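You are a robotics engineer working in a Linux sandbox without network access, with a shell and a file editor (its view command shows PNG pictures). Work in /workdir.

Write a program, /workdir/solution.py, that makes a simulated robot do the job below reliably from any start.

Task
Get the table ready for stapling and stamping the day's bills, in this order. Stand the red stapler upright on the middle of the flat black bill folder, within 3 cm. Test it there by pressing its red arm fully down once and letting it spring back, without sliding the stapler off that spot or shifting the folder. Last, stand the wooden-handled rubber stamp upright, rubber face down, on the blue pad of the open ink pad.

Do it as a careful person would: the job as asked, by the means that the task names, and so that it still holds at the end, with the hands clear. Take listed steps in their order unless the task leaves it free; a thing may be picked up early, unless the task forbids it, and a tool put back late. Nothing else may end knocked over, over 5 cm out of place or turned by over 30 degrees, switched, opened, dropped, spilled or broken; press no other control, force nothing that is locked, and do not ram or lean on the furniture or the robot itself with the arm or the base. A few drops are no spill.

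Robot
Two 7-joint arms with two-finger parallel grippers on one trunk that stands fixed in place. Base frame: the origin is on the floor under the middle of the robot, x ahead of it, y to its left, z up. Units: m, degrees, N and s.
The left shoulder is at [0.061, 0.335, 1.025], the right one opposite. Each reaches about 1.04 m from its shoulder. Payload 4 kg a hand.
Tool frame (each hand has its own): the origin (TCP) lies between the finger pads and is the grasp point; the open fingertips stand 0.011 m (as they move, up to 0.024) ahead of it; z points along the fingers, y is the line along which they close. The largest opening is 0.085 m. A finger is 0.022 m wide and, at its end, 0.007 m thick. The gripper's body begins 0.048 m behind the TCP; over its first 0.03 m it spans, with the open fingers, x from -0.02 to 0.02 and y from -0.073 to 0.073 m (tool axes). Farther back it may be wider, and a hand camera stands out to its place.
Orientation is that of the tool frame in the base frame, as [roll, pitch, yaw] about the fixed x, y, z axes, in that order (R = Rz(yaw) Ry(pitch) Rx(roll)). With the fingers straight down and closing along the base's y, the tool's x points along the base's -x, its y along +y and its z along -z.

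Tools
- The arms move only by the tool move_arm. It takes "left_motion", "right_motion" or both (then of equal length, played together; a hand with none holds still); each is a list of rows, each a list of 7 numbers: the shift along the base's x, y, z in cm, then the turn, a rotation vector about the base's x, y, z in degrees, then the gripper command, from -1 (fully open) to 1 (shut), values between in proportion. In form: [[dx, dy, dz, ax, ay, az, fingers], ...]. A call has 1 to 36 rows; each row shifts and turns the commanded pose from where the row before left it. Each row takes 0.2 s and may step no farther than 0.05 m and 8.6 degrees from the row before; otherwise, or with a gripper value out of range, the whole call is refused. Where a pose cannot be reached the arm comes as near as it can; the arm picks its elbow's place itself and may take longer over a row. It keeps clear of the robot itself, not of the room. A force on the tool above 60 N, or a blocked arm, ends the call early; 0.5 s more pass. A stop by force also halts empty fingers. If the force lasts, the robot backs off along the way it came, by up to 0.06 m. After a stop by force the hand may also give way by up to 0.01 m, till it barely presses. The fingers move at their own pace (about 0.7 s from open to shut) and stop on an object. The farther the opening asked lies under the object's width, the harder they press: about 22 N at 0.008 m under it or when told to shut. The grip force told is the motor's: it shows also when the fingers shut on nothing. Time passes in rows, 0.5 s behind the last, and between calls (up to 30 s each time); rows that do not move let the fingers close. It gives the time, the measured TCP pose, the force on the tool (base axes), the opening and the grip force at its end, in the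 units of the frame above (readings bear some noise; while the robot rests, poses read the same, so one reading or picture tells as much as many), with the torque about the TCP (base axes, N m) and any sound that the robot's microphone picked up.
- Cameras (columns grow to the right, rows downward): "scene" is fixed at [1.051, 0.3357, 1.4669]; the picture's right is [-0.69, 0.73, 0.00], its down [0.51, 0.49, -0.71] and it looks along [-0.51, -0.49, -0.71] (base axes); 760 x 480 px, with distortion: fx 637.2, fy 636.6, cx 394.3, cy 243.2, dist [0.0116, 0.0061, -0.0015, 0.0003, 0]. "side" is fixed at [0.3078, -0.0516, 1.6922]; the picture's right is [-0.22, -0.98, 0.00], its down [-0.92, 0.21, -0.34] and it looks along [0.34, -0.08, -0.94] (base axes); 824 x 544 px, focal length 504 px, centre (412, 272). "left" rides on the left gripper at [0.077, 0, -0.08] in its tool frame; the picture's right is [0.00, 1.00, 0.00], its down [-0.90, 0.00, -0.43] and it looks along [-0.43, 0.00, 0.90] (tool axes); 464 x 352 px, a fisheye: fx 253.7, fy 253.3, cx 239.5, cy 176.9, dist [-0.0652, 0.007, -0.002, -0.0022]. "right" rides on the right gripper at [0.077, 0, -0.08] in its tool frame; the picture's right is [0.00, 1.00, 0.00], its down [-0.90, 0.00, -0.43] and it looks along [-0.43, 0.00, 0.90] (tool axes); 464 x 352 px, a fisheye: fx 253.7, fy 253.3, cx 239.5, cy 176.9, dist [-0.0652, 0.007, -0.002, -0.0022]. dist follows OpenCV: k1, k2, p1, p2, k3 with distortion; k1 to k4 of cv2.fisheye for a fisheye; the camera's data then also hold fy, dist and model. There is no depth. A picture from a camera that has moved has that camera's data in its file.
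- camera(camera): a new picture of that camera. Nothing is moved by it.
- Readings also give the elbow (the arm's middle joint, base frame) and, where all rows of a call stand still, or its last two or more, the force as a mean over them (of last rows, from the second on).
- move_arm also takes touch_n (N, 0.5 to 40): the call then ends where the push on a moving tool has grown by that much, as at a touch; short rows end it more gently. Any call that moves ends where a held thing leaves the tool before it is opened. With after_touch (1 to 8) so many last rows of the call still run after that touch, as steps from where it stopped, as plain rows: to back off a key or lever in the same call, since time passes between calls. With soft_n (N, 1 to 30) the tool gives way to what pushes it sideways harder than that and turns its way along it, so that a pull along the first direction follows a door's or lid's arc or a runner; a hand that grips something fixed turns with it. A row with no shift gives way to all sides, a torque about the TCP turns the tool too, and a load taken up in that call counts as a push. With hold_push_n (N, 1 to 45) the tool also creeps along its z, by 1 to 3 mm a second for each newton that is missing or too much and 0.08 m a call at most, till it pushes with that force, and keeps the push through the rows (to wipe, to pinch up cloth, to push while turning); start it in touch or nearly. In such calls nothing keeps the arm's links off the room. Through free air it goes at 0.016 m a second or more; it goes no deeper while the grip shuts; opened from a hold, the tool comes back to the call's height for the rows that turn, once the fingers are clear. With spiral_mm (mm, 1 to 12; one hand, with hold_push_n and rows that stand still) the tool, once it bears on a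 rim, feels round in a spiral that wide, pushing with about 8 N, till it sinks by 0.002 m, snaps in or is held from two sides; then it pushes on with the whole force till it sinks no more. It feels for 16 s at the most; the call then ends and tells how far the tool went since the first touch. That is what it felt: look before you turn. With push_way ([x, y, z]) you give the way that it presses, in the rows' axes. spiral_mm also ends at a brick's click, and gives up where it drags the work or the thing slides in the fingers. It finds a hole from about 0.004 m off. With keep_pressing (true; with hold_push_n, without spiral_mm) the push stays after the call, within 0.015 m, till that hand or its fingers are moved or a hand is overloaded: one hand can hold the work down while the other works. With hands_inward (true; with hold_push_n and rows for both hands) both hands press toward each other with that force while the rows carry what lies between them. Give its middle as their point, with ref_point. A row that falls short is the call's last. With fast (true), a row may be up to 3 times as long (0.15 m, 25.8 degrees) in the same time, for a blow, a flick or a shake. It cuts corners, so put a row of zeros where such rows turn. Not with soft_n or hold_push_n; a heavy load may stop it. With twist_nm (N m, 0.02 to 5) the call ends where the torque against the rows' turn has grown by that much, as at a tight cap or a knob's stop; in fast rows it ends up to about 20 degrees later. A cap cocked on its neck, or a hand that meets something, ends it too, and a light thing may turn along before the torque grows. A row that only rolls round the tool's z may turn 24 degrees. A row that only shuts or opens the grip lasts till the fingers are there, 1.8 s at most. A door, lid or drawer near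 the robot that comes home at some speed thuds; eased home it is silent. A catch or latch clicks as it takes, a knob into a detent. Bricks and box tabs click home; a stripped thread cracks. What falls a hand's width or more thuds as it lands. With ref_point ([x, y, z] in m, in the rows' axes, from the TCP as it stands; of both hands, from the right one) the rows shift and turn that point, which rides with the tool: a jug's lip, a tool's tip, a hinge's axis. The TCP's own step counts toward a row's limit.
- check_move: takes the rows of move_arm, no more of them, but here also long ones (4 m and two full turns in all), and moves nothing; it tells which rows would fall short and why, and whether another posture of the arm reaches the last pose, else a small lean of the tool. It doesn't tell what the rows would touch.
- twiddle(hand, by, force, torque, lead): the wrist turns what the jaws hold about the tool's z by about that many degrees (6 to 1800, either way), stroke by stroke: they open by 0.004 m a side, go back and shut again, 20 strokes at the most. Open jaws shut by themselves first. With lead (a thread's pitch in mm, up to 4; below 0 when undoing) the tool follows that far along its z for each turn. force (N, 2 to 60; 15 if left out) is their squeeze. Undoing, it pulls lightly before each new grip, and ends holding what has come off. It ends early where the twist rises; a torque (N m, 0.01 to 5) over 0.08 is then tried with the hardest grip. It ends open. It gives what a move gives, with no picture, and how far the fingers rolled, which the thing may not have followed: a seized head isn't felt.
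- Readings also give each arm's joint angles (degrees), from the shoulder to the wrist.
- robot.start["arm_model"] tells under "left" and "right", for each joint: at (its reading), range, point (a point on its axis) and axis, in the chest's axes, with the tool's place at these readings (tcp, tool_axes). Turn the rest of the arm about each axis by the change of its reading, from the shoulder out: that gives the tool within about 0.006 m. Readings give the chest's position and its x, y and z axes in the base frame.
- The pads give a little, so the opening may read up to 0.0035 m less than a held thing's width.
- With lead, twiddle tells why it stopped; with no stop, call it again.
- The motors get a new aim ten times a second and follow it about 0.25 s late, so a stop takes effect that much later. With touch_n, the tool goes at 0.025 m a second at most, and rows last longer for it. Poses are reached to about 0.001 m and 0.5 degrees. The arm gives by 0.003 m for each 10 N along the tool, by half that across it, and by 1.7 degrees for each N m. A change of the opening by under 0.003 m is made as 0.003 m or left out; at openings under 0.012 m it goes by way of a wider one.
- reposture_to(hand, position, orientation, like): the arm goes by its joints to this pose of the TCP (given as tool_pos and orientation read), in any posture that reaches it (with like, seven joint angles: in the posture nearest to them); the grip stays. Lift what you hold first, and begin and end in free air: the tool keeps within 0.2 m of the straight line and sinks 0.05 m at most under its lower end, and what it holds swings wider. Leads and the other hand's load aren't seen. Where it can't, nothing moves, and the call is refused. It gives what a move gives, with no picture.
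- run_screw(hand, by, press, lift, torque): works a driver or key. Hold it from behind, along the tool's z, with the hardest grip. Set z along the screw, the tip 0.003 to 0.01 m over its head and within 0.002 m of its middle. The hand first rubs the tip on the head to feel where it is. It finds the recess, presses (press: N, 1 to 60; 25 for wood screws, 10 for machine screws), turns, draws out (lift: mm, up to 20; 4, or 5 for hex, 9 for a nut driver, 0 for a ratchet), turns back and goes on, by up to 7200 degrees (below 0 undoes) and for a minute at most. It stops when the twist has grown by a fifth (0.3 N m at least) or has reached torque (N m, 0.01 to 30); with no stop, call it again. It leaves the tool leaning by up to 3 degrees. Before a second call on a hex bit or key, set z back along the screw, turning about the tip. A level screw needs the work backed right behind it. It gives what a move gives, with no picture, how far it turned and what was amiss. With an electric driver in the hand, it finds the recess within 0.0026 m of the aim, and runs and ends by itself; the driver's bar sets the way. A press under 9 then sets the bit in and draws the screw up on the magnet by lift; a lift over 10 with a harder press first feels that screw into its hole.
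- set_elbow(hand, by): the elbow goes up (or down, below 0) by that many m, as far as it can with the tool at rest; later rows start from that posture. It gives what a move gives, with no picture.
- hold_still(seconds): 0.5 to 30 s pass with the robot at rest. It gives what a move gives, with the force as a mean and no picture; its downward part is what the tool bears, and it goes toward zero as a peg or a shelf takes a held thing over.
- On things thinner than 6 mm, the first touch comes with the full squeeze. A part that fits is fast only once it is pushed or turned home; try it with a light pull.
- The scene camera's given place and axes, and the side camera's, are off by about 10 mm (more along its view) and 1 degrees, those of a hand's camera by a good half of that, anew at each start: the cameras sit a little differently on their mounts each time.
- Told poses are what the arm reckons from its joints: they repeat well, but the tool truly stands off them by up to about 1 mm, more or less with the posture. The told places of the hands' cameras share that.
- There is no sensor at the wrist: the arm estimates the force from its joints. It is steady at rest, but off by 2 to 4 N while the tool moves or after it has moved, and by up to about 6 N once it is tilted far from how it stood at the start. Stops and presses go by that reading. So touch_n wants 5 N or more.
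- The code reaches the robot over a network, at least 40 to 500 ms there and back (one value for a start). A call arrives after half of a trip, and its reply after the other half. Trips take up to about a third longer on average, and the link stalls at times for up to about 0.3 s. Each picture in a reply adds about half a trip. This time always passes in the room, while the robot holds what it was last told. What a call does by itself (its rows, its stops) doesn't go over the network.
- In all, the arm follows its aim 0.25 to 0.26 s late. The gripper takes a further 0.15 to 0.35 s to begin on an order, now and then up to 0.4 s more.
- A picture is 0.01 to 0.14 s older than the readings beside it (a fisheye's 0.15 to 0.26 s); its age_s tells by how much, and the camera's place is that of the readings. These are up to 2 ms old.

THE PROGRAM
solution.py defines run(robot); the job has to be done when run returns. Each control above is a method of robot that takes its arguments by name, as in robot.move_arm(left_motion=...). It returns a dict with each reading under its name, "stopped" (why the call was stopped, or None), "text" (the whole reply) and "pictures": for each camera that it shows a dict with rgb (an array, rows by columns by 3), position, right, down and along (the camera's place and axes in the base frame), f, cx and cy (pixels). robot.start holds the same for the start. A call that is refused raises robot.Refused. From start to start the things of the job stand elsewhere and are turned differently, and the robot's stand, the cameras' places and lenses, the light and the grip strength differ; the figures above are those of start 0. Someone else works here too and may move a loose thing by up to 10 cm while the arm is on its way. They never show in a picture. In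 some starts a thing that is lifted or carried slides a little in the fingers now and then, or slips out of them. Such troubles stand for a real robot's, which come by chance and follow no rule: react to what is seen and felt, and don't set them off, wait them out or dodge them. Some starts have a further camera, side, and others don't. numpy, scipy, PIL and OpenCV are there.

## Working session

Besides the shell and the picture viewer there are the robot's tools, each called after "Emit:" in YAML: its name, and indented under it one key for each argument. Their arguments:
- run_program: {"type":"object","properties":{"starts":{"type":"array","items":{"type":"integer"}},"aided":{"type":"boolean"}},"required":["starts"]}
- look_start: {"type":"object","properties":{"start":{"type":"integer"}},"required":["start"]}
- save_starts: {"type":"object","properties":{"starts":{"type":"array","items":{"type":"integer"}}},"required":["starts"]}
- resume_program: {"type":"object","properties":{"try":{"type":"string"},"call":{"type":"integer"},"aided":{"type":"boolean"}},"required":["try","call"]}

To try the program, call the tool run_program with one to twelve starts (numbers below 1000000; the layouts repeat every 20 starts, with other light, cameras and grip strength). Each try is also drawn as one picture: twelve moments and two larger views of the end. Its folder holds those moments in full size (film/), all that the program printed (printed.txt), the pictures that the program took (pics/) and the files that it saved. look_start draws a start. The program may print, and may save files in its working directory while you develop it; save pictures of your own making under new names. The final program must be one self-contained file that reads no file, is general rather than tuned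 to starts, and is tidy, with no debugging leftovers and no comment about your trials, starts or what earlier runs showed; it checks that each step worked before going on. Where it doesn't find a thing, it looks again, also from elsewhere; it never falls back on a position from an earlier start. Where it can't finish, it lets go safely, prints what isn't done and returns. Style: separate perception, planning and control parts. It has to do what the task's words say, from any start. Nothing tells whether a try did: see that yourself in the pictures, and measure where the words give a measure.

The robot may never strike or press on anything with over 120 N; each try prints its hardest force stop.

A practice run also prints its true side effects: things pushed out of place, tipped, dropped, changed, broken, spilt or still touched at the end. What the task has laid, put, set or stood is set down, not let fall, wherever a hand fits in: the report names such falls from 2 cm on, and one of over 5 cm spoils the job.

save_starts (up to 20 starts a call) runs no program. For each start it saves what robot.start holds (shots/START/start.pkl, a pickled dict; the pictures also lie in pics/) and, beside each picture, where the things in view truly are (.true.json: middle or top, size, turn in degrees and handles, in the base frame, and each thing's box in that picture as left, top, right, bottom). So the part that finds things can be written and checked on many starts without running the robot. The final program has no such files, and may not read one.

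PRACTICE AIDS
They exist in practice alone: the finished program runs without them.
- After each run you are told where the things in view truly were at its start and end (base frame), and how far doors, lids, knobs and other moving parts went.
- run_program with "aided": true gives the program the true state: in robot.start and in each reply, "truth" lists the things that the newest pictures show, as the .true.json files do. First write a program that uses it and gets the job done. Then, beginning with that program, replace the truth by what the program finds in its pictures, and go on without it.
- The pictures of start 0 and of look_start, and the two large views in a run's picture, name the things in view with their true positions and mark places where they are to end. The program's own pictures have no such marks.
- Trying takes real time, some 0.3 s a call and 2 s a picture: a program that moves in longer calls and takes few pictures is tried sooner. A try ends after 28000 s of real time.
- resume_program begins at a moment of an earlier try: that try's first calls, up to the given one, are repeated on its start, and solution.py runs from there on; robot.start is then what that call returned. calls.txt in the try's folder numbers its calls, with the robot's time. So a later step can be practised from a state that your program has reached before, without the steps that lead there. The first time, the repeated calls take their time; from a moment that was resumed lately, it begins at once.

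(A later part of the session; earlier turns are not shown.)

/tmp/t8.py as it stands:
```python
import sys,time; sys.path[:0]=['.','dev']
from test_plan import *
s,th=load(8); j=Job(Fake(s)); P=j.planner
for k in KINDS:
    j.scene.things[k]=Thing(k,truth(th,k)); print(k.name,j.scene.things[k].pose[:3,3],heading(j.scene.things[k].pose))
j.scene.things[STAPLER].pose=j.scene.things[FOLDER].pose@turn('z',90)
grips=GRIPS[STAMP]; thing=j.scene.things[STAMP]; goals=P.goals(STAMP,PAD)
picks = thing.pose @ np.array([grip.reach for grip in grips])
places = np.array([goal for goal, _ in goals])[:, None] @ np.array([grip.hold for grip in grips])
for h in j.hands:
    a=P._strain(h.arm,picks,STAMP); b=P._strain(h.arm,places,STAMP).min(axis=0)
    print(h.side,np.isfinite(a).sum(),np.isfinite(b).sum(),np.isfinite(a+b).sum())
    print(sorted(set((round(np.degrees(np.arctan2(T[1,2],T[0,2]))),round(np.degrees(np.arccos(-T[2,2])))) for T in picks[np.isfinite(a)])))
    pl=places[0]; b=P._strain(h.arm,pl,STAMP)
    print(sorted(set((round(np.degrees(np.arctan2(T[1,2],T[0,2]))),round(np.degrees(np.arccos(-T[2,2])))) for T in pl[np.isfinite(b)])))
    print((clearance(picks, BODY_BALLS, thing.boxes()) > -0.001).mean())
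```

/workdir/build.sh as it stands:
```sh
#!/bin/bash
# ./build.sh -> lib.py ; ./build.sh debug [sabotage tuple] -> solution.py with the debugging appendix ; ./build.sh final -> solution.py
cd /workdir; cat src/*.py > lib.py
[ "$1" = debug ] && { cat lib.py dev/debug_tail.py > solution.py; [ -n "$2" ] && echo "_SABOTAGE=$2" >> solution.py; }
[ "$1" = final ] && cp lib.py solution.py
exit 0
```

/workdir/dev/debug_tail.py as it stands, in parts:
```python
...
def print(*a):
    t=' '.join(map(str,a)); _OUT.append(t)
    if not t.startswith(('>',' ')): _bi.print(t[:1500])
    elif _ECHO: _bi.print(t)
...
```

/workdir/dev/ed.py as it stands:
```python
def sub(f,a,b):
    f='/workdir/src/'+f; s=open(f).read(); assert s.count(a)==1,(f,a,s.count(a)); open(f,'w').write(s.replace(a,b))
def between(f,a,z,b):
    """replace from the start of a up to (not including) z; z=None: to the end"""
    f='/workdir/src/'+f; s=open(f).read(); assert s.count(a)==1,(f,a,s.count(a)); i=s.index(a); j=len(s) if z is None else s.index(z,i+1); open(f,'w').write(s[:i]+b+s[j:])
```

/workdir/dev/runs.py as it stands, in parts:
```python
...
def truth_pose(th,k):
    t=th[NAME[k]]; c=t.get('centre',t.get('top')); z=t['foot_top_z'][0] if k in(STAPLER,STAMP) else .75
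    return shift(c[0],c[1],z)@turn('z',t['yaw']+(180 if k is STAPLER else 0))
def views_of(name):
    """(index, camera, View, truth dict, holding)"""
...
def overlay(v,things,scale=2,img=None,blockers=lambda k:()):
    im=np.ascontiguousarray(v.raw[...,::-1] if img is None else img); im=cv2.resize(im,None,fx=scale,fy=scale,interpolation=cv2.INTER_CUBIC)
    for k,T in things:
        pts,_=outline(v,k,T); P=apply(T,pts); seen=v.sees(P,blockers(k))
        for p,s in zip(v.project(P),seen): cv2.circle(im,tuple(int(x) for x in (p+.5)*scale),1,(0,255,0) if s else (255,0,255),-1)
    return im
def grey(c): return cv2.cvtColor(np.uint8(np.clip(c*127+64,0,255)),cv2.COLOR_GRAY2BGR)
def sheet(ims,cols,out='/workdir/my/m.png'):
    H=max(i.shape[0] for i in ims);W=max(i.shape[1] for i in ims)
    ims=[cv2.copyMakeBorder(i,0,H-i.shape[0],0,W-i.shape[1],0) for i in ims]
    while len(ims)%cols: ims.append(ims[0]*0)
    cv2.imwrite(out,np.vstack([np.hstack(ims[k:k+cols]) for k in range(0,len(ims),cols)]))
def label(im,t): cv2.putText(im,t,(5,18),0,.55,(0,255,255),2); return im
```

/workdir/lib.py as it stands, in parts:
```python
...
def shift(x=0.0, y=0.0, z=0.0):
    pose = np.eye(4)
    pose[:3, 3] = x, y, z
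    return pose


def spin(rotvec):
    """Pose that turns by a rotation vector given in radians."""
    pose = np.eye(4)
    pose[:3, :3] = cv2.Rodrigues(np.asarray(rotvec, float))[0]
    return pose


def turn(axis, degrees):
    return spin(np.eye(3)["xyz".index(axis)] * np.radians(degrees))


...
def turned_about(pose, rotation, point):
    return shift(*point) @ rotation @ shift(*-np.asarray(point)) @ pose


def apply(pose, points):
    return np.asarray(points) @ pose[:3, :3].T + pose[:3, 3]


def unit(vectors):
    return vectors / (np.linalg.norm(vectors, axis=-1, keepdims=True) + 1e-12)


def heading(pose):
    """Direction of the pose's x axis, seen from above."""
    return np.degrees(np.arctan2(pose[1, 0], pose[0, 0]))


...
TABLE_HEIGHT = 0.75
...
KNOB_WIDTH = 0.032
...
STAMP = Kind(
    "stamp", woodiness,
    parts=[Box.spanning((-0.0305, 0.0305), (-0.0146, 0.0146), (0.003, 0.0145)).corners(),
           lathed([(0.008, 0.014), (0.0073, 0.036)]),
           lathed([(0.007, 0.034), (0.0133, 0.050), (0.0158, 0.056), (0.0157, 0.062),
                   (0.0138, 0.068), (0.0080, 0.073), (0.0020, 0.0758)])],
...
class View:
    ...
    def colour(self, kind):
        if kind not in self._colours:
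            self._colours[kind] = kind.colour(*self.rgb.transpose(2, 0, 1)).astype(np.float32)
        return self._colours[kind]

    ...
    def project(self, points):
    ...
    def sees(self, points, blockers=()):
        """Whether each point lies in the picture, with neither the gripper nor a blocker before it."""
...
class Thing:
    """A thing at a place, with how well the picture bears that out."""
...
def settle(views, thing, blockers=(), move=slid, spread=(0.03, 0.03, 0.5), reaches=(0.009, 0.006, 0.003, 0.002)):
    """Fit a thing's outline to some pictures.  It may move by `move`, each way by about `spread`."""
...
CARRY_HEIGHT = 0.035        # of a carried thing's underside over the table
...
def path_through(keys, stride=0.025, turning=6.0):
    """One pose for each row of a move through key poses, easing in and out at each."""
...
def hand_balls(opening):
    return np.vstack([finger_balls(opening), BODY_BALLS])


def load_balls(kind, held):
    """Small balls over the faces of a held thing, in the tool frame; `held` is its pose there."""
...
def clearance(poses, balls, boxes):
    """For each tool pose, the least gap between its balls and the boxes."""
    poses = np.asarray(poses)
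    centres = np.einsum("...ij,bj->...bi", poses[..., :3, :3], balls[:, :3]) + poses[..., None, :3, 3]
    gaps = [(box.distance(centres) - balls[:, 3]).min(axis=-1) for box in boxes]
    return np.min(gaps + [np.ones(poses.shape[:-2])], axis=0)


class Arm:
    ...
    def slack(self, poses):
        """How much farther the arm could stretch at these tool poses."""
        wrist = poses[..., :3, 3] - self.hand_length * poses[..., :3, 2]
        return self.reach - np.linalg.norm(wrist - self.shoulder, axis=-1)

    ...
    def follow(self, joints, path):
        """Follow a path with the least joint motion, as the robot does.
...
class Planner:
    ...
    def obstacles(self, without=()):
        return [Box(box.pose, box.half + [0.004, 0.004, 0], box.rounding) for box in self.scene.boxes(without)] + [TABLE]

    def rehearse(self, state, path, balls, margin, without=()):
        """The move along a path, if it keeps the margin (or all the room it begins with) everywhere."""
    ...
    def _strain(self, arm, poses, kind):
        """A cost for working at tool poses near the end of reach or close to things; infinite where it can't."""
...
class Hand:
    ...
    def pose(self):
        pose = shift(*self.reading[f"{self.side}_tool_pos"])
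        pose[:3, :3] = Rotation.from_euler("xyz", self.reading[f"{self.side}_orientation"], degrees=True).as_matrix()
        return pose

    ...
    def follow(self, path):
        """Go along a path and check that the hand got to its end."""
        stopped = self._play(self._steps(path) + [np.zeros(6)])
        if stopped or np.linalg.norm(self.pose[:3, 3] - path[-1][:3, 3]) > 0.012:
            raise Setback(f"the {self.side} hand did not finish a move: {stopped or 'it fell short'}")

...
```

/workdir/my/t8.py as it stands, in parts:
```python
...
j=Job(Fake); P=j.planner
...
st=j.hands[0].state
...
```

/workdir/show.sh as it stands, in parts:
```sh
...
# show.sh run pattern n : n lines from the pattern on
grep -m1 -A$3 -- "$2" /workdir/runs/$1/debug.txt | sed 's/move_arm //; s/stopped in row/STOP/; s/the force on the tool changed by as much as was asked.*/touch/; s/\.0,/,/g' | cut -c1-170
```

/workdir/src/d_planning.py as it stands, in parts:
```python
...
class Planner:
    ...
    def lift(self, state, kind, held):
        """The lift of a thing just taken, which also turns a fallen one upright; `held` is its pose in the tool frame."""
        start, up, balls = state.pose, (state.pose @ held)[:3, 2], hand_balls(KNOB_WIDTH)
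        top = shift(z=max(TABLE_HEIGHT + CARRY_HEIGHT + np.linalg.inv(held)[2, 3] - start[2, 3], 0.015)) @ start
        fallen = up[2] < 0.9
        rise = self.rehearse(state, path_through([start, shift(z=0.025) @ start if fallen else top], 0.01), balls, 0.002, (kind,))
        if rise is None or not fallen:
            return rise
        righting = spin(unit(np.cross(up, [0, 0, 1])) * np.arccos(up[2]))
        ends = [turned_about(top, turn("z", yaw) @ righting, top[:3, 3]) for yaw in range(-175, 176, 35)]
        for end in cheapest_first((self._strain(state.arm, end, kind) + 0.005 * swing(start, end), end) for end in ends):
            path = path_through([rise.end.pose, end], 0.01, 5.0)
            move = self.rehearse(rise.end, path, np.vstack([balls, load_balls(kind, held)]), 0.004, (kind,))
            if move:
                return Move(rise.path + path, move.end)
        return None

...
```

```bash
cd /workdir && export OMP_NUM_THREADS=1 OPENBLAS_NUM_THREADS=1 && cp my/t8.py my/t9.py && cat >> my/t9.py <<'EOF'
    if d and n in (137,140):
        state=d.end;start, up, balls = state.pose, (state.pose @ held)[:3, 2], hand_balls(KNOB_WIDTH)
        top = shift(z=max(TABLE_HEIGHT + CARRY_HEIGHT + np.linalg.inv(held)[2, 3] - start[2, 3], 0.015)) @ start
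        rise = P.rehearse(state, path_through([start, shift(z=0.025) @ start], 0.01), balls, 0.002, (kind,))
        righting = spin(unit(np.cross(up, [0, 0, 1])) * np.arccos(up[2]))
        for yaw in range(-175, 176, 35):
            end=turned_about(top, turn("z", yaw) @ righting, top[:3, 3])
            path = path_through([rise.end.pose, end], 0.01, 5.0)
            print('   ',yaw,P._strain(st.arm,end,kind).round(2),clearance(path,balls,P.obstacles((kind,))).min().round(3),clearance(path,load_balls(kind,held),P.obstacles((kind,))).min().round(3),st.arm.slack(np.array(path)).min().round(3),st.arm.follow(rise.end.joints,path) is not None)
for k,t in j.scene.things.items(): print(k.name,t.pose[:3,3].round(3),round(heading(t.pose)))
print(np.degrees(st.arm.limits).round())
EOF
python my/t9.py
```

```text
[0.65872829 0.00867131 0.766     ] {'name': 'rubber stamp', 'centre': [0.662, -0.013, 0.766], 'size': [0.062, 0.032, 0.078], 'yaw': -174.0, 'tilt': 89, 'foot_top_z': [0.749, 0.782], 'handles': [[0.66, 0.009, 0.766]]}
504 82 9 [0.0007 0.003  0.0035 0.0035 0.0041 0.0041 0.0049 0.0049 0.0058 0.0058]
137 1.5 [ 0.08 -0.76 -0.64] 0.0 0.0 True True False None
    -175 0.0 0.026 -0.004 0.002 False
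    -140 0.0 0.026 -0.004 0.019 True
    -105 0.0 0.026 -0.004 0.036 True
    -70 0.0 0.026 -0.004 0.048 True
    -35 inf 0.027 -0.004 0.028 True
    0 inf 0.027 -0.004 -0.072 False
    35 inf 0.027 -0.004 -0.133 False
    70 inf 0.027 -0.004 -0.139 False
    105 inf 0.027 -0.004 -0.09 False
    140 inf 0.027 -0.004 -0.022 False
    175 0.0 0.027 -0.002 0.018 True
139 1.65 [ 0.07 -0.64 -0.77] 0.0 0.0 True True False None
140 1.65 [ 0.07 -0.64 -0.77] 0.0 0.0 True True False None
    -175 0.0 0.027 -0.004 0.025 True
    -140 0.0 0.027 -0.004 0.036 True
    -105 0.0 0.027 -0.004 0.045 True
    -70 0.0 0.028 -0.004 0.048 True
    -35 inf 0.028 -0.004 0.017 True
    0 inf 0.028 -0.004 -0.099 False
    35 inf 0.028 -0.004 -0.168 False
    70 inf 0.028 -0.004 -0.175 False
    105 inf 0.028 -0.004 -0.118 False
    140 inf 0.028 -0.004 -0.051 False
    175 0.0 0.028 -0.002 -0.008 False
141 1.8 [ 0.05 -0.5  -0.87] 0.0 0.0 True True False None
142 1.8 [ 0.05 -0.5  -0.87] 0.0 0.0 True True False None
143 1.95 [ 0.04 -0.34 -0.94] 0.0 0.0 True True False None
144 1.95 [ 0.04 -0.34 -0.94] 0.0 0.0 True True False None
145 2.1 [ 0.02 -0.17 -0.98] 0.0 0.0 True True False None
146 2.1 [ 0.02 -0.17 -0.98] 0.0 0.0 True True False None
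stapler [ 0.35  -0.051  0.762] 94
bill folder [ 0.349 -0.051  0.75 ] -176
stamp [ 0.665 -0.051  0.766] 6
ink pad [ 0.652 -0.133  0.75 ] -166
potted tree [ 0.539 -0.355  0.75 ] -180
napkin dispenser [ 0.499 -0.235  0.75 ] 166
[[-170.  170.]
 [-121.  121.]
 [-170.  170.]
 [   7.  140.]
 [-170.  170.]
 [-112.  112.]
 [-170.  170.]]
```

```bash
cd /workdir && export OMP_NUM_THREADS=1 OPENBLAS_NUM_THREADS=1 && python - <<'EOF'
import sys; sys.path.insert(0,'dev')
from ed import *
sub('d_planning.py','shift(z=0.025) @ start if fallen else top','shift(z=0.045) @ start if fallen else top')
EOF
./build.sh && time python my/t8.py; ls; ls runs 2>/dev/null | tail; sed -n 1,60p dev/runs.py
```

```text
[0.65872829 0.00867131 0.766     ] {'name': 'rubber stamp', 'centre': [0.662, -0.013, 0.766], 'size': [0.062, 0.032, 0.078], 'yaw': -174.0, 'tilt': 89, 'foot_top_z': [0.749, 0.782], 'handles': [[0.66, 0.009, 0.766]]}
504 82 9 [0.0007 0.003  0.0035 0.0035 0.0041 0.0041 0.0049 0.0049 0.0058 0.0058]
137 1.5 [ 0.08 -0.76 -0.64] 0.0 0.0 True True True False
139 1.65 [ 0.07 -0.64 -0.77] 0.0 0.0 True True True True
140 1.65 [ 0.07 -0.64 -0.77] 0.0 0.0 True True True True
141 1.8 [ 0.05 -0.5  -0.87] 0.0 0.0 True True True False
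142 1.8 [ 0.05 -0.5  -0.87] 0.0 0.0 True True True True
143 1.95 [ 0.04 -0.34 -0.94] 0.0 0.0 True True True False
144 1.95 [ 0.04 -0.34 -0.94] 0.0 0.0 True True True False
145 2.1 [ 0.02 -0.17 -0.98] 0.0 0.0 True True False None
146 2.1 [ 0.02 -0.17 -0.98] 0.0 0.0 True True True False
build.sh
dev
explib.py
lib.py
mont.py
my
pics
runs
shots
show.sh
solution.py
src
start0
tab.py
008_start11
008_start3
008_start4
008_start6
008_start8
008_start9
010_start10
010_start2
010_start4
010_start9
import sys,glob,pickle,os,re; sys.path[:0]=['/workdir','/workdir/dev']
from lib import *
cv2.setNumThreads(1)
NAME={STAPLER:'stapler',FOLDER:'bill folder',STAMP:'rubber stamp',PAD:'ink pad_top',TREE:'small potted tree',DISPENSER:'napkin dispenser'}
def tool(s,h):
    T=shift(*s[h+'_tool_pos']); T[:3,:3]=Rotation.from_euler('xyz',s[h+'_orientation'],degrees=True).as_matrix(); return T
def load_run(name):
    d=f'/workdir/runs/{name}'; L=pickle.load(open(d+'/log.pkl','rb'))
    files=sorted(f for f in glob.glob(d+'/pics/*.png') if not os.path.basename(f).startswith('000_')); k=0
    for m,kw,r in L:
        for c,p in r['pictures'].items():
            if m=='start': f=f'{d}/pics/000_{c}.png'
            else: f=files[k]; k+=1; assert f.endswith(c+'.png'),(f,c)
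            p['rgb']=cv2.imread(f)[...,::-1].copy(); p['file']=f
    return L
def truth_pose(th,k):
    t=th[NAME[k]]; c=t.get('centre',t.get('top')); z=t['foot_top_z'][0] if k in(STAPLER,STAMP) else .75
    return shift(c[0],c[1],z)@turn('z',t['yaw']+(180 if k is STAPLER else 0))
def views_of(name):
    """(index, camera, View, truth dict, holding)"""
    L=load_run(name); th={}; last=L[0][2]; txt=open(f'/workdir/runs/{name}/debug.txt').read(); mounts={}
    for cam,mt in re.findall(r'camera (left|right)\n(?:    in hand.*\n)?    update \S+ mount(\[.*\])',txt):
        m=np.array(eval(mt)); mounts[cam]=np.r_[m[:3]/1e3,np.radians(m[3:])]
    for i,(m,kw,r) in enumerate(L):
        for x in r.get('truth') or []: th[x['name']+('_top' if 'top' in x else '')]=x
        if 'left_tool_pos' in r: last=r
        for c,p in r['pictures'].items():
            hand=c in('left','right')
            v=View(p,mounts.get(c),tool(last,c) if hand else None,last[c+'_width'] if hand else .085); v.raw=p['rgb']
            yield i,c,v,dict(th),hand and last[c+'_grasp_force']>5
def overlay(v,things,scale=2,img=None,blockers=lambda k:()):
    im=np.ascontiguousarray(v.raw[...,::-1] if img is None else img); im=cv2.resize(im,None,fx=scale,fy=scale,interpolation=cv2.INTER_CUBIC)
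    for k,T in things:
        pts,_=outline(v,k,T); P=apply(T,pts); seen=v.sees(P,blockers(k))
        for p,s in zip(v.project(P),seen): cv2.circle(im,tuple(int(x) for x in (p+.5)*scale),1,(0,255,0) if s else (255,0,255),-1)
    return im
def grey(c): return cv2.cvtColor(np.uint8(np.clip(c*127+64,0,255)),cv2.COLOR_GRAY2BGR)
def sheet(ims,cols,out='/workdir/my/m.png'):
    H=max(i.shape[0] for i in ims);W=max(i.shape[1] for i in ims)
    ims=[cv2.copyMakeBorder(i,0,H-i.shape[0],0,W-i.shape[1],0) for i in ims]
    while len(ims)%cols: ims.append(ims[0]*0)
    cv2.imwrite(out,np.vstack([np.hstack(ims[k:k+cols]) for k in range(0,len(ims),cols)]))
def label(im,t): cv2.putText(im,t,(5,18),0,.55,(0,255,255),2); return im
real	0m16.272s
user	0m16.193s
sys	0m0.077s
```

View /workdir/start0/pics/000_side.png

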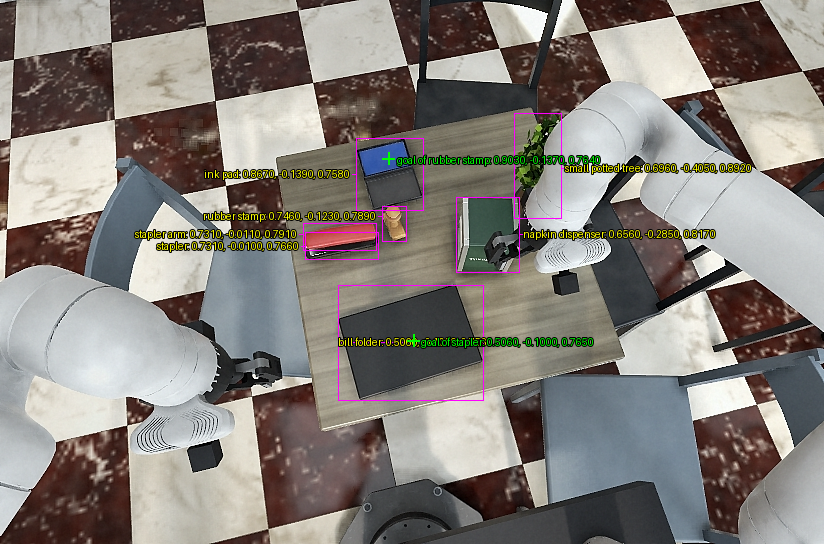

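```bash
cd /workdir && ./build.sh debug && tail -3 solution.py
```

```text
        raise Setback('sabotage')
    return _bring(self,kind,base)
Job.bring_to=_bring_to
```

Emit:
run_program:
  starts: [1,5,12,13,14,15,16,17,18,19]
  aided: true

```text
start 1: the program ran to its end; ended at 193 s after 102 calls; force stops 0; side effects: none; picture: runs/011_start1/film.png
truly, at the start (base frame, m): stapler middle [0.684, 0.093, 0.766], turned -45.0 degrees; bill folder middle [0.589, -0.129, 0.756], turned -131.0 degrees; stapler arm middle [0.685, 0.092, 0.791], turned to -0.0 degrees (shut 0.0, open 9.0); rubber stamp middle [0.704, -0.022, 0.789], turned -92.0 degrees; ink pad top [0.892, 0.053, 0.764], turned 144.0 degrees; napkin dispenser middle [0.826, -0.154, 0.817], turned -149.0 degrees
truly, at the end (base frame, m): stapler middle [0.59, -0.13, 0.778], turned -41.0 degrees; bill folder middle [0.59, -0.13, 0.756], turned -131.0 degrees; stapler arm middle [0.591, -0.13, 0.803], turned to -0.0 degrees (shut 0.0, open 9.0); rubber stamp middle [0.891, 0.053, 0.803], turned -36.0 degrees; ink pad top [0.892, 0.053, 0.764], turned 144.0 degrees
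truly, parts that move: stapler arm turns from 0 (shut) to 9 (open) degrees: -0 at the start, -0 to 9 on the way, -0 at the end
Setback: the fingers met something on the way to the stapler.
The job is done.

start 5: the program ran to its end; ended at 214 s after 98 calls; force stops 0; side effects: none; picture: runs/011_start5/film.png
truly, at the start (base frame, m): stapler middle [0.6, 0.042, 0.766], turned -90.0 degrees; bill folder middle [0.375, -0.048, 0.756], turned -176.0 degrees; stapler arm middle [0.6, 0.04, 0.791], turned to -0.0 degrees (shut 0.0, open 9.0); rubber stamp middle [0.581, -0.099, 0.789], turned 82.0 degrees; ink pad top [0.734, -0.023, 0.764], turned 178.0 degrees; small potted tree middle [0.565, -0.353, 0.892], turned 180.0 degrees; napkin dispenser middle [0.525, -0.233, 0.817], turned 166.0 degrees; ink pad middle [0.733, -0.059, 0.758], turned 178.0 degrees
truly, at the end (base frame, m): stapler middle [0.375, -0.048, 0.778], turned -101.0 degrees; bill folder middle [0.375, -0.048, 0.756], turned -176.0 degrees; stapler arm middle [0.375, -0.05, 0.803], turned to -0.0 degrees (shut 0.0, open 9.0); rubber stamp middle [0.733, -0.022, 0.803], turned 180.0 degrees; ink pad top [0.734, -0.023, 0.764], turned 178.0 degrees; small potted tree middle [0.565, -0.353, 0.892], turned 180.0 degrees; napkin dispenser middle [0.525, -0.233, 0.817], turned 166.0 degrees
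truly, parts that move: stapler arm turns from 0 (shut) to 9 (open) degrees: -0 at the start, -0 to 9 on the way, -0 at the end
Setback: the stapler is not between the fingers.
The job is done.

start 12: the program ran to its end; ended at 167 s after 84 calls; force stops 0; side effects: none; picture: runs/011_start12/film.png
truly, at the start (base frame, m): stapler middle [0.607, 0.04, 0.766], turned -90.0 degrees; bill folder middle [0.382, -0.05, 0.756], turned -176.0 degrees; stapler arm middle [0.607, 0.038, 0.791], turned to -0.0 degrees (shut 0.0, open 9.0); rubber stamp middle [0.687, -0.033, 0.789], turned -33.0 degrees; ink pad top [0.726, -0.212, 0.764], turned 86.0 degrees; small potted tree middle [0.572, -0.355, 0.892], turned 180.0 degrees; napkin dispenser middle [0.532, -0.235, 0.817], turned 166.0 degrees; ink pad middle [0.69, -0.209, 0.758], turned 86.0 degrees
truly, at the end (base frame, m): stapler middle [0.383, -0.049, 0.778], turned -86.0 degrees; bill folder middle [0.383, -0.051, 0.756], turned -176.0 degrees; stapler arm middle [0.383, -0.051, 0.803], turned to -0.0 degrees (shut 0.0, open 9.0); rubber stamp middle [0.727, -0.212, 0.803], turned -95.0 degrees; ink pad top [0.726, -0.212, 0.764], turned 86.0 degrees; ink pad middle [0.69, -0.209, 0.758], turned 86.0 degrees; small potted tree middle [0.572, -0.355, 0.892], turned 180.0 degrees; napkin dispenser middle [0.532, -0.235, 0.817], turned 166.0 degrees
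truly, parts that move: stapler arm turns from 0 (shut) to 9 (open) degrees: -0 at the start, -0 to 9 on the way, -0 at the end
The job is done.

start 13: the program ran to its end; ended at 220 s after 102 calls; force stops 0; side effects: none; picture: runs/011_start13/film.png
truly, at the start (base frame, m): stapler middle [0.6, 0.066, 0.766], turned -90.0 degrees; bill folder middle [0.375, -0.024, 0.756], turned -176.0 degrees; stapler arm middle [0.6, 0.064, 0.791], turned to -0.0 degrees (shut 0.0, open 9.0); rubber stamp middle [0.614, -0.074, 0.789], turned -147.0 degrees; ink pad top [0.72, -0.088, 0.764], turned 180.0 degrees; small potted tree middle [0.565, -0.329, 0.892], turned 180.0 degrees; napkin dispenser middle [0.525, -0.209, 0.817], turned 166.0 degrees; ink pad middle [0.72, -0.124, 0.758], turned 180.0 degrees
truly, at the end (base frame, m): stapler middle [0.372, -0.026, 0.778], turned -86.0 degrees; bill folder middle [0.376, -0.025, 0.756], turned -176.0 degrees; stapler arm middle [0.372, -0.027, 0.803], turned to -0.0 degrees (shut 0.0, open 9.0); rubber stamp middle [0.722, -0.089, 0.803], turned -180.0 degrees; ink pad top [0.72, -0.088, 0.764], turned 180.0 degrees; small potted tree middle [0.565, -0.329, 0.892], turned 180.0 degrees; napkin dispenser middle [0.525, -0.209, 0.817], turned 166.0 degrees
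truly, parts that move: stapler arm turns from 0 (shut) to 9 (open) degrees: -0 at the start, -0 to 9 on the way, -0 at the end
Setback: the left hand did not finish a move: stopped in row 3 (left hand): the held thing left the tool; the commanded pose is now the measured one.
The job is done.

start 14: the program ran to its end; ended at 163 s after 82 calls; force stops 0; side effects: none; picture: runs/011_start14/film.png
truly, at the start (base frame, m): stapler middle [0.794, 0.09, 0.766], turned -90.0 degrees; bill folder middle [0.569, 0.0, 0.756], turned -176.0 degrees; stapler arm middle [0.794, 0.088, 0.791], turned to -0.0 degrees (shut 0.0, open 9.0); rubber stamp middle [0.863, 0.036, 0.789], turned 179.0 degrees; ink pad top [0.896, -0.088, 0.764], turned 166.0 degrees; small potted tree middle [0.759, -0.305, 0.892], turned 180.0 degrees; napkin dispenser middle [0.719, -0.185, 0.817], turned 166.0 degrees
truly, at the end (base frame, m): stapler middle [0.571, -0.002, 0.778], turned -87.0 degrees; bill folder middle [0.569, 0.0, 0.756], turned -176.0 degrees; stapler arm middle [0.571, -0.003, 0.803], turned to -0.0 degrees (shut 0.0, open 9.0); rubber stamp middle [0.896, -0.087, 0.803], turned 167.0 degrees; ink pad top [0.896, -0.088, 0.764], turned 166.0 degrees
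truly, parts that move: stapler arm turns from 0 (shut) to 9 (open) degrees: -0 at the start, -0 to 9 on the way, -0 at the end
The job is done.

start 15: the program ran to its end; ended at 270 s after 106 calls; force stops 0; side effects: none; picture: runs/011_start15/film.png
truly, at the start (base frame, m): stapler middle [0.6, 0.067, 0.766], turned -90.0 degrees; bill folder middle [0.375, -0.023, 0.756], turned -176.0 degrees; stapler arm middle [0.6, 0.065, 0.791], turned to -0.0 degrees (shut 0.0, open 9.0); rubber stamp middle [0.824, -0.026, 0.789], turned -90.0 degrees; ink pad top [0.72, -0.087, 0.764], turned 180.0 degrees; small potted tree middle [0.565, -0.328, 0.892], turned 180.0 degrees; napkin dispenser middle [0.525, -0.208, 0.817], turned 166.0 degrees; ink pad middle [0.72, -0.123, 0.758], turned 180.0 degrees
truly, at the end (base frame, m): stapler middle [0.379, -0.023, 0.778], turned -101.0 degrees; bill folder middle [0.375, -0.024, 0.756], turned -176.0 degrees; stapler arm middle [0.379, -0.024, 0.803], turned to -0.0 degrees (shut 0.0, open 9.0); rubber stamp middle [0.72, -0.085, 0.803], turned -178.0 degrees; ink pad top [0.72, -0.087, 0.764], turned 180.0 degrees; small potted tree middle [0.565, -0.328, 0.892], turned 180.0 degrees; napkin dispenser middle [0.525, -0.208, 0.817], turned 166.0 degrees
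truly, parts that move: stapler arm turns from 0 (shut) to 9 (open) degrees: -0 at the start, -0 to 9 on the way, -0 at the end
Setback: the fingers met something on the way to the stapler.
The job is done.

start 16: the program ran to its end; ended at 157 s after 82 calls; force stops 0; side effects: none; picture: runs/011_start16/film.png
truly, at the start (base frame, m): stapler middle [0.689, 0.04, 0.766], turned -90.0 degrees; bill folder middle [0.464, -0.05, 0.756], turned -176.0 degrees; stapler arm middle [0.689, 0.038, 0.791], turned to -0.0 degrees (shut 0.0, open 9.0); rubber stamp middle [0.808, -0.038, 0.789], turned 174.0 degrees; ink pad top [0.809, -0.114, 0.764], turned 180.0 degrees; napkin dispenser middle [0.614, -0.235, 0.817], turned 166.0 degrees; small potted tree middle [0.654, -0.355, 0.892], turned 180.0 degrees; ink pad middle [0.809, -0.15, 0.758], turned 180.0 degrees
truly, at the end (base frame, m): stapler middle [0.465, -0.047, 0.778], turned -86.0 degrees; bill folder middle [0.464, -0.05, 0.756], turned -176.0 degrees; stapler arm middle [0.465, -0.048, 0.803], turned to -0.0 degrees (shut 0.0, open 9.0); rubber stamp middle [0.809, -0.111, 0.803], turned 178.0 degrees; ink pad top [0.809, -0.114, 0.764], turned 180.0 degrees; small potted tree middle [0.654, -0.355, 0.892], turned 180.0 degrees; napkin dispenser middle [0.614, -0.235, 0.817], turned 166.0 degrees
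truly, parts that move: stapler arm turns from 0 (shut) to 9 (open) degrees: -0 at the start, -0 to 9 on the way, -0 at the end
The job is done.

start 17: the program ran to its end; ended at 151 s after 82 calls; force stops 0; side effects: none; picture: runs/011_start17/film.png
truly, at the start (base frame, m): stapler middle [0.55, 0.038, 0.766], turned -90.0 degrees; bill folder middle [0.325, -0.052, 0.756], turned -176.0 degrees; stapler arm middle [0.55, 0.036, 0.791], turned to -0.0 degrees (shut 0.0, open 9.0); rubber stamp middle [0.657, -0.003, 0.789], turned 4.0 degrees; ink pad top [0.651, -0.157, 0.764], turned 153.0 degrees; small potted tree middle [0.515, -0.357, 0.892], turned 180.0 degrees; napkin dispenser middle [0.475, -0.237, 0.817], turned 166.0 degrees; ink pad middle [0.635, -0.189, 0.758], turned 153.0 degrees
truly, at the end (base frame, m): stapler middle [0.323, -0.054, 0.778], turned -86.0 degrees; bill folder middle [0.325, -0.053, 0.756], turned -176.0 degrees; stapler arm middle [0.323, -0.055, 0.803], turned to -0.0 degrees (shut 0.0, open 9.0); rubber stamp middle [0.65, -0.156, 0.803], turned -26.0 degrees; ink pad top [0.651, -0.157, 0.764], turned 153.0 degrees; small potted tree middle [0.515, -0.357, 0.892], turned 180.0 degrees; napkin dispenser middle [0.475, -0.237, 0.817], turned 166.0 degrees
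truly, parts that move: stapler arm turns from 0 (shut) to 9 (open) degrees: -0 at the start, -0 to 9 on the way, -0 at the end
The job is done.

start 18: the program ran to its end; ended at 163 s after 80 calls; force stops 0; side effects: none; picture: runs/011_start18/film.png
truly, at the start (base frame, m): stapler middle [0.637, 0.04, 0.766], turned -90.0 degrees; bill folder middle [0.412, -0.05, 0.756], turned -176.0 degrees; stapler arm middle [0.637, 0.038, 0.791], turned to -0.0 degrees (shut 0.0, open 9.0); rubber stamp middle [0.635, -0.081, 0.789], turned -135.0 degrees; ink pad top [0.77, -0.117, 0.764], turned 2.0 degrees; small potted tree middle [0.602, -0.355, 0.892], turned 180.0 degrees; napkin dispenser middle [0.562, -0.235, 0.817], turned 166.0 degrees
truly, at the end (base frame, m): stapler middle [0.412, -0.051, 0.778], turned -86.0 degrees; bill folder middle [0.412, -0.051, 0.756], turned -176.0 degrees; stapler arm middle [0.412, -0.053, 0.803], turned to -0.0 degrees (shut 0.0, open 9.0); rubber stamp middle [0.771, -0.118, 0.803], turned -176.0 degrees; ink pad top [0.77, -0.117, 0.764], turned 2.0 degrees; small potted tree middle [0.602, -0.355, 0.892], turned 180.0 degrees; napkin dispenser middle [0.562, -0.235, 0.817], turned 166.0 degrees
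truly, parts that move: stapler arm turns from 0 (shut) to 9 (open) degrees: -0 at the start, -0 to 9 on the way, -0 at the end
The job is done.

start 19: the program ran to its end; ended at 157 s after 83 calls; force stops 0; side effects: none; picture: runs/011_start19/film.png
truly, at the start (base frame, m): stapler middle [0.55, -0.016, 0.766], turned -90.0 degrees; bill folder middle [0.325, -0.106, 0.756], turned -176.0 degrees; stapler arm middle [0.55, -0.018, 0.791], turned to -0.0 degrees (shut 0.0, open 9.0); rubber stamp middle [0.638, -0.062, 0.789], turned -158.0 degrees; ink pad top [0.668, -0.209, 0.764], turned 92.0 degrees; small potted tree middle [0.515, -0.411, 0.892], turned 180.0 degrees; napkin dispenser middle [0.475, -0.291, 0.817], turned 166.0 degrees; ink pad middle [0.632, -0.21, 0.758], turned 92.0 degrees
truly, at the end (base frame, m): stapler middle [0.325, -0.106, 0.778], turned -85.0 degrees; bill folder middle [0.325, -0.107, 0.756], turned -176.0 degrees; stapler arm middle [0.325, -0.107, 0.803], turned to -0.0 degrees (shut 0.0, open 9.0); rubber stamp middle [0.67, -0.209, 0.803], turned -98.0 degrees; ink pad top [0.668, -0.209, 0.764], turned 92.0 degrees; small potted tree middle [0.515, -0.411, 0.892], turned 180.0 degrees; napkin dispenser middle [0.475, -0.291, 0.817], turned 166.0 degrees
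truly, parts that move: stapler arm turns from 0 (shut) to 9 (open) degrees: -0 at the start, -0 to 9 on the way, -0 at the end
The job is done.
```

```bash
cd /workdir && for s in 1 13 15; do echo "== $s"; grep -n -B7 -A12 "Setback" runs/011_start$s/debug.txt | cut -c1-230; done; grep -h "PRESS" runs/011_*/debug.txt | tr '\n' ' '
```

```text
== 1
52-    update 1.1s mount[-5.4, 0.5, -11.8, -0.1, -0.2, -0.1]
53-      stapler@(0.686,0.092,0.750) h135 tilt0 fit0.87 sh1.00 m0.00 ERR(2,-1,0)/-0 ttilt0
54-      stamp@(0.708,-0.028,0.750) h90 tilt0 fit0.55 sh0.61 m0.00 ERR(4,-6,0)/2 ttilt0
55-  #21 t50.1 move_arm left n1  pos[0.6728, 0.1007, 0.8839] rpy[180.0, 10.0, 135.0] F[-0.9, 0.2, 0.6] w0.0644 g0  
56-  #22 t51.3 move_arm left n3  pos[0.6768, 0.1014, 0.8845] rpy[180.0, 10.0, 135.0] F[-1.2, -0.7, 0.7] w0.0644 g0  
57-  #23 t54.7 move_arm left n20 {'touch_n': 6.0} pos[0.6838, 0.094, 0.8266] rpy[180.0, 10.0, 135.0] F[-0.6, -0.4, 0.9] w0.0644 g0 stopped in row 14 (left hand): the force on the tool changed by as much as was asked; the commanded
58-  #24 t56.5 move_arm left n26 {'touch_n': 6.0} pos[0.6839, 0.0941, 0.8263] rpy[180.0, 10.0, 135.0] F[-0.8, -1.1, 2.6] w0.0644 g0 stopped in row 6 (left hand): the force on the tool changed by as much as was asked; the commanded
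59:Setback: the fingers met something on the way to the stapler.
60-> recover []
61-  #25 t58.9 move_arm left n9  pos[0.672, 0.1061, 0.9196] rpy[-180.0, 10.0, 135.0] F[-1.1, -0.9, -1.4] w0.0644 g0  
62-  #26 t60.1 move_arm left n1  pos[0.6717, 0.105, 0.9194] rpy[-180.0, 10.0, 135.0] F[-1.3, -0.7, -1.2] w0.0851 g0  
63-> place_stapler []
64-> stand ['stapler', 'bill folder']
65-> confirm ['stapler', 'bill folder']
66-  #27 camera left
67-    update 1.4s mount[-5.4, 0.3, -12.0, -0.1, -0.2, -0.1]
68-      stapler@(0.747,0.103,0.750) h145 tilt0 fit0.91 sh1.00 m0.81 ERR(0,-0,0)/0 ttilt0
69-      stamp@(0.705,-0.024,0.750) h91 tilt0 fit0.60 sh0.77 m0.00 ERR(1,-2,0)/3 ttilt0
70-> study ['bill folder']
71-  #28 t64.2 move_arm left n10  pos[0.5577, -0.101, 0.9862] rpy[-180.0, 10.0, 140.0] F[-0.4, -0.8, 0.2] w0.0851 g0  
== 13
57-  #26 t66.9 move_arm left n6  pos[0.5992, 0.0619, 0.8296] rpy[180.0, 0.0, 90.0] F[-3.0, 0.5, 8.8] w0.0212 g7  
58-> bring_to ['stapler', 'bill folder']
59-> check_load []
60-  #27 camera left
61-    in hand 0.0s stapler@(0.601,0.073,0.753) h89 tilt3 fit0.93 sh0.51 m0.00 ERR(1,0,3)/-1 ttilt0 moved[1.9, 8.2, -35.7] turned[2.2, -2.0, -0.1]
62-    update 0.0s mount[2.7, 6.6, -5.3, -0.3, -0.0, -0.1]
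63-  #28 t68.7 move_arm left n16  pos[0.5674, 0.0492, 0.8314] rpy[-180.0, 0.0, 90.0] F[0.7, -0.1, 2.3] w0.0000 g22 stopped in row 3 (left hand): the held thing left the tool; the commanded pose is now the measured one 
64:Setback: the left hand did not finish a move: stopped in row 3 (left hand): the held thing left the tool; the commanded pose is now the measured one.
65-> recover []
66-  #29 t70.6 move_arm left n1  pos[0.5675, 0.0492, 0.8313] rpy[-180.0, 0.0, 90.0] F[0.3, -0.1, 2.6] w0.0647 g0  
67-  #30 t73.2 move_arm left n9  pos[0.5683, 0.0499, 0.9269] rpy[-180.0, 0.0, 90.0] F[0.2, 1.0, 0.4] w0.0647 g0  
68-  #31 t74.7 move_arm left n1  pos[0.5682, 0.0499, 0.9266] rpy[-180.0, 0.0, 90.0] F[0.2, 1.0, 0.5] w0.0853 g0  
69-> place_stapler []
70-> stand ['stapler', 'bill folder']
71-> confirm ['stapler', 'bill folder']
72-  #32 camera left
73-    update 1.7s mount[3.0, 6.0, -5.2, -0.5, -0.0, -0.4]
74-      stapler@(0.600,0.072,0.750) h90 tilt0 fit0.93 sh1.00 m0.94 ERR(-0,-0,0)/-0 ttilt0
75-      bill folder@(0.375,-0.023,0.750) h4 tilt0 fit0.88 sh0.67 m0.00 ERR(-0,1,0)/-0 ttilt0
76-      stamp@(0.615,-0.075,0.750) h33 tilt0 fit0.52 sh1.00 m0.00 ERR(1,-1,0)/0 ttilt0
== 15
52-    update 0.8s mount[-5.0, -4.3, -3.1, 0.1, -0.1, 0.0]
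53-      stapler@(0.600,0.067,0.750) h90 tilt0 fit0.88 sh1.00 m0.00 ERR(-0,-0,0)/-0 ttilt0
54-      stamp@(0.819,-0.027,0.750) h82 tilt0 fit0.46 sh0.76 m0.00 ERR(-5,-1,0)/-8 ttilt0
55-  #20 t70.5 move_arm left n1  pos[0.5999, 0.0643, 0.8866] rpy[180.0, 0.0, -90.0] F[0.7, 0.1, -0.0] w0.0645 g0  
56-  #21 t72.0 move_arm left n3  pos[0.6007, 0.0633, 0.8854] rpy[180.0, 0.0, -90.0] F[0.9, 0.3, 0.0] w0.0645 g0  
57-  #22 t75.8 move_arm left n20 {'touch_n': 6.0} pos[0.5997, 0.0632, 0.8258] rpy[-180.0, -0.0, -90.0] F[0.5, 0.4, 0.7] w0.0645 g0 stopped in row 15 (left hand): the force on the tool changed by as much as was asked; the commanded
58-  #23 t77.8 move_arm left n25 {'touch_n': 6.0} pos[0.5999, 0.0632, 0.8257] rpy[-180.0, -0.0, -90.0] F[0.4, 0.7, 1.3] w0.0645 g0 stopped in row 5 (left hand): the force on the tool changed by as much as was asked; the commanded 
59:Setback: the fingers met something on the way to the stapler.
60-> recover []
61-  #24 t80.4 move_arm left n9  pos[0.5999, 0.0634, 0.9203] rpy[-180.0, -0.0, -90.0] F[0.9, -0.1, -0.3] w0.0645 g0  
62-  #25 t81.9 move_arm left n1  pos[0.5999, 0.0635, 0.9203] rpy[-180.0, -0.0, -90.0] F[0.9, -0.2, -0.3] w0.0853 g0  
63-> place_stapler []
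64-> stand ['stapler', 'bill folder']
65-> confirm ['stapler', 'bill folder']
66-  #26 camera left
67-    update 1.3s mount[-5.3, -4.0, -3.3, 0.2, -0.0, 0.0]
68-      stapler@(0.547,0.037,0.750) h76 tilt0 fit0.98 sh1.00 m0.84 ERR(-0,-0,0)/0 ttilt0
69-      bill folder@(0.376,-0.023,0.750) h4 tilt0 fit0.84 sh0.58 m0.00 ERR(1,-0,0)/0 ttilt0
70-      stamp@(0.821,-0.028,0.750) h80 tilt0 fit0.47 sh1.00 m0.00 ERR(-3,-2,0)/-10 ttilt0
71-      ink pad@(0.719,-0.087,0.750) h-0 tilt0 fit0.87 sh0.60 m0.00 ERR(-1,0,0)/-0 ttiltNone
    PRESS share 0.95     PRESS share 0.90     PRESS share 0.89     PRESS share 0.89     PRESS share 0.91     PRESS share 0.88     PRESS share 0.89     PRESS share 0.88     PRESS share 0.86     PRESS share 0.88 
```

View /workdir/runs/011_start13/film.png

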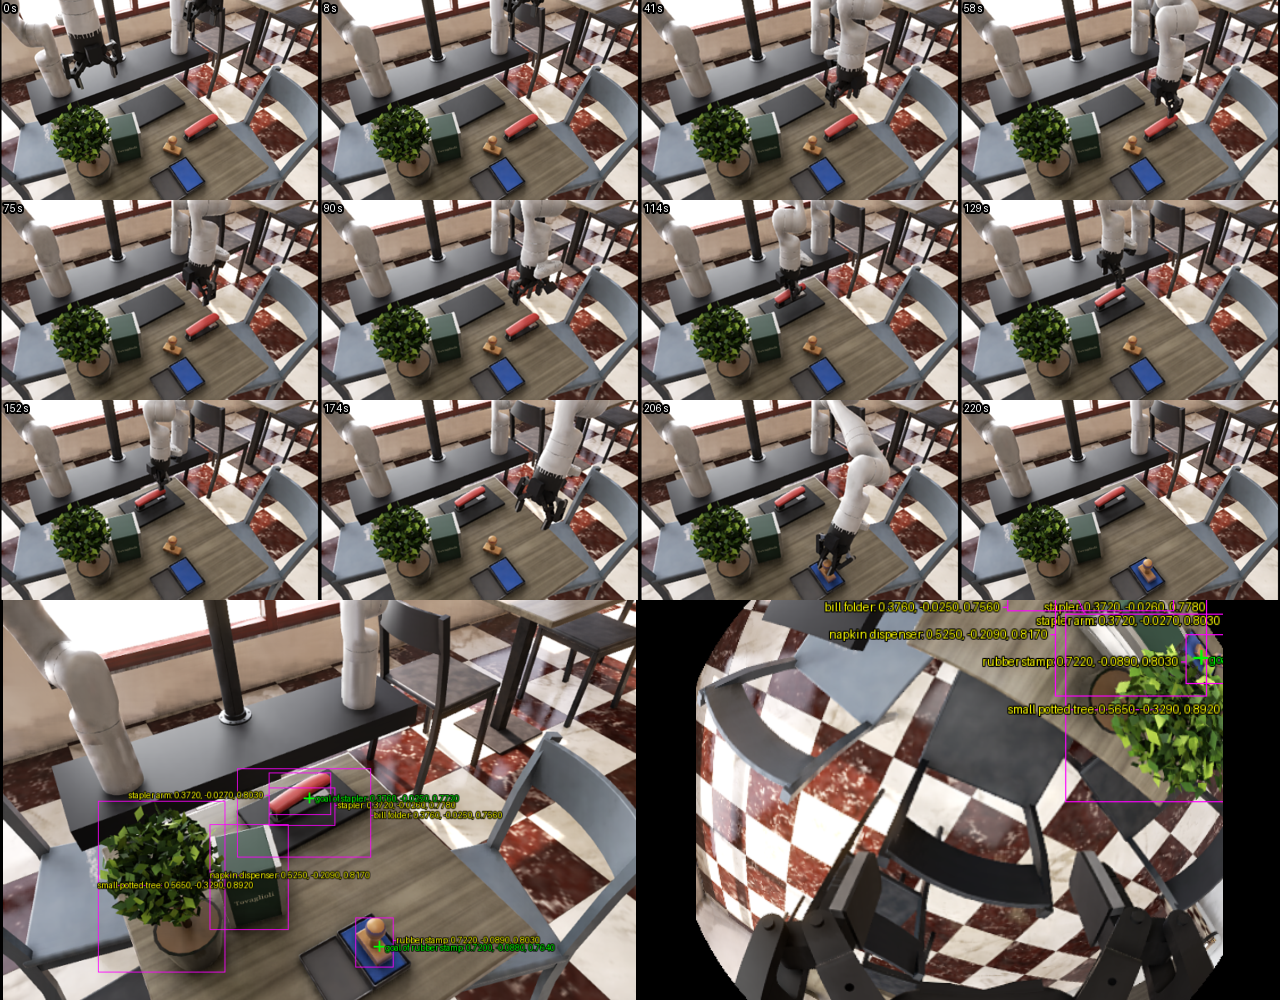

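```bash
cd /workdir && export OMP_NUM_THREADS=1 OPENBLAS_NUM_THREADS=1 && for s in 1 5 12 13 14 15 16 17 18 19; do echo "== $s: $(grep -o 'stamp@.*fit[0-9.]*.*ERR[^ ]*' runs/011_start$s/debug.txt | sed 's/.*fit\([0-9.]*\) sh\([0-9.]*\).*ERR/\1:/' | tr '\n' ' ')"; done
cat > my/v1.py <<'EOF'
import sys; sys.path.insert(0,'dev')
from runs import *
ims=[]
for run in sys.argv[1:]:
    best=[]
    for i,c,v,th,hold in views_of(run):
        if c not in('left','right') or hold or 'rubber stamp' not in th: continue
        T=truth_pose(th,STAMP); p=v.project(apply(T,[0,0,.03]))
        d=np.linalg.norm(v.eye-T[:3,3])
        if d<.3 and v.sees(apply(T,[[0,0,.03]]))[0]: best.append((i,v,T,p))
    for i,v,T,p in best[:1]+best[-4:-2]:
        x,y=np.clip(p.astype(int),55,[408,296]); t=settle([v],Thing(STAMP,T))
        a=overlay(v,[(STAMP,t.pose)],2)[2*y-110:2*y+110,2*x-110:2*x+110]
        b=cv2.resize(grey(v.colour(STAMP)),None,fx=2,fy=2)[2*y-110:2*y+110,2*x-110:2*x+110]
        ims.append(label(np.hstack([a,b]).copy(),f'{run[4:]} #{i} {t.fit:.2f}'))
sheet(ims,3)
EOF
python my/v1.py 011_start1 011_start13 011_start15 011_start19
```

```text
== 1: 0.00:(1,-4,0)/2 0.69:(-6,-1,0)/-2 0.63:(-6,0,0)/2 0.55:(-0,1,0)/3 0.55:(4,-6,0)/2 0.60:(1,-2,0)/3 0.72:(-0,-1,0)/-1 0.69:(-1,-1,0)/-1 0.65:(-2,-1,0)/-0 0.75:(-1,2,0)/2 0.64:(-1,1,0)/1 0.64:(-2,1,0)/3 0.69:(-2,2,0)/1 0.68:(-2,2,0)/0 0.68:(-1,0,0)/-1 0.88:(-2,1,0)/0 0.66:(-2,1,0)/-2 0.92:(-1,1,0)/1 0.98:(-2,0,-1)/-0 0.70:(-0,-0,0)/0 
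== 5: 0.00:(1,-3,0)/1 0.62:(1,-11,0)/-1 0.84:(1,-8,0)/-2 0.72:(-1,-0,0)/-0 0.77:(1,-0,0)/-1 0.82:(0,-0,0)/-5 0.79:(0,-1,0)/-5 0.72:(-0,-0,0)/-6 0.74:(0,-0,0)/-5 0.81:(-0,-0,0)/-1 0.75:(-1,-2,0)/1 0.85:(0,-3,-3)/-0 0.87:(2,0,-1)/-2 0.69:(2,-1,0)/-1 
== 12: 0.00:(5,3,0)/2 0.93:(-4,5,0)/0 0.77:(-2,-0,0)/-0 0.79:(-1,0,0)/1 0.63:(-1,-0,0)/-1 0.59:(3,0,0)/3 0.81:(3,-5,0)/1 0.74:(-1,1,0)/3 0.76:(0,1,0)/-0 0.88:(-2,1,-4)/-1 0.97:(1,2,-0)/1 0.77:(0,1,0)/2 
== 13: 0.00:(-2,-0,0)/-0 0.80:(4,-10,0)/-1 0.57:(1,-2,0)/-4 0.52:(1,-1,0)/0 0.65:(0,-4,0)/5 0.54:(3,-3,0)/5 0.51:(1,-2,0)/9 0.63:(-0,-2,0)/5 0.69:(0,-1,0)/1 0.61:(1,-1,0)/-1 0.67:(-1,-1,-0)/-0 0.78:(-2,3,0)/-0 0.50:(-1,-1,0)/-0 
== 14: 0.00:(8,0,0)/1 0.82:(-1,-2,0)/-1 0.76:(2,-2,0)/1 0.59:(0,-3,0)/-2 0.90:(0,-2,0)/-0 0.82:(0,-1,0)/1 0.82:(1,-1,0)/0 0.83:(0,-2,0)/0 0.90:(1,0,-4)/-1 0.91:(1,-1,-2)/-1 0.63:(-1,-2,0)/-2 
== 15: 0.00:(-5,-6,0)/0 0.46:(-5,-1,0)/-8 0.47:(-3,-2,0)/-10 0.76:(4,0,0)/2 0.72:(1,-0,0)/1 0.62:(1,-0,0)/1 0.44:(5,-3,0)/4 0.77:(1,-0,0)/-0 0.76:(2,0,0)/-2 0.91:(-0,1,-5)/-0 0.92:(1,-1,-0)/-2 0.82:(1,-0,0)/-1 
== 16: 0.00:(7,1,0)/-3 0.73:(-4,-1,0)/2 0.71:(1,-1,0)/2 0.60:(-1,-1,0)/3 0.62:(-1,-2,0)/-1 0.66:(-1,-1,0)/2 0.62:(-0,-2,-0)/0 0.65:(-1,-1,-1)/2 0.57:(1,-1,0)/-2 
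== 17: 0.00:(4,-3,0)/-2 0.91:(3,4,0)/0 0.84:(-1,0,0)/1 0.82:(0,-0,0)/1 0.78:(1,0,0)/-2 0.85:(1,-1,0)/0 0.75:(0,0,0)/-0 0.76:(-1,-1,0)/-2 0.90:(0,0,0)/-1 0.91:(1,0,-1)/-1 0.65:(-0,1,0)/-2 
== 18: 0.00:(4,-5,0)/0 0.84:(-4,-5,0)/2 0.62:(1,-2,0)/3 0.58:(0,-3,0)/8 0.60:(2,-1,0)/5 0.60:(2,-1,0)/7 0.66:(1,-3,0)/4 0.70:(2,-2,0)/-1 0.62:(2,-2,0)/-0 0.98:(0,-0,-1)/-2 0.98:(-0,-0,-0)/-2 0.65:(0,-3,0)/-0 
== 19: 0.00:(-2,3,0)/-0 0.89:(-4,-3,0)/0 0.64:(2,-1,0)/-0 0.59:(1,-2,0)/-3 0.64:(1,-0,0)/-1 0.54:(1,-4,0)/0 0.68:(0,0,1)/0 0.78:(-0,1,1)/-2 0.48:(7,-2,0)/2 
```

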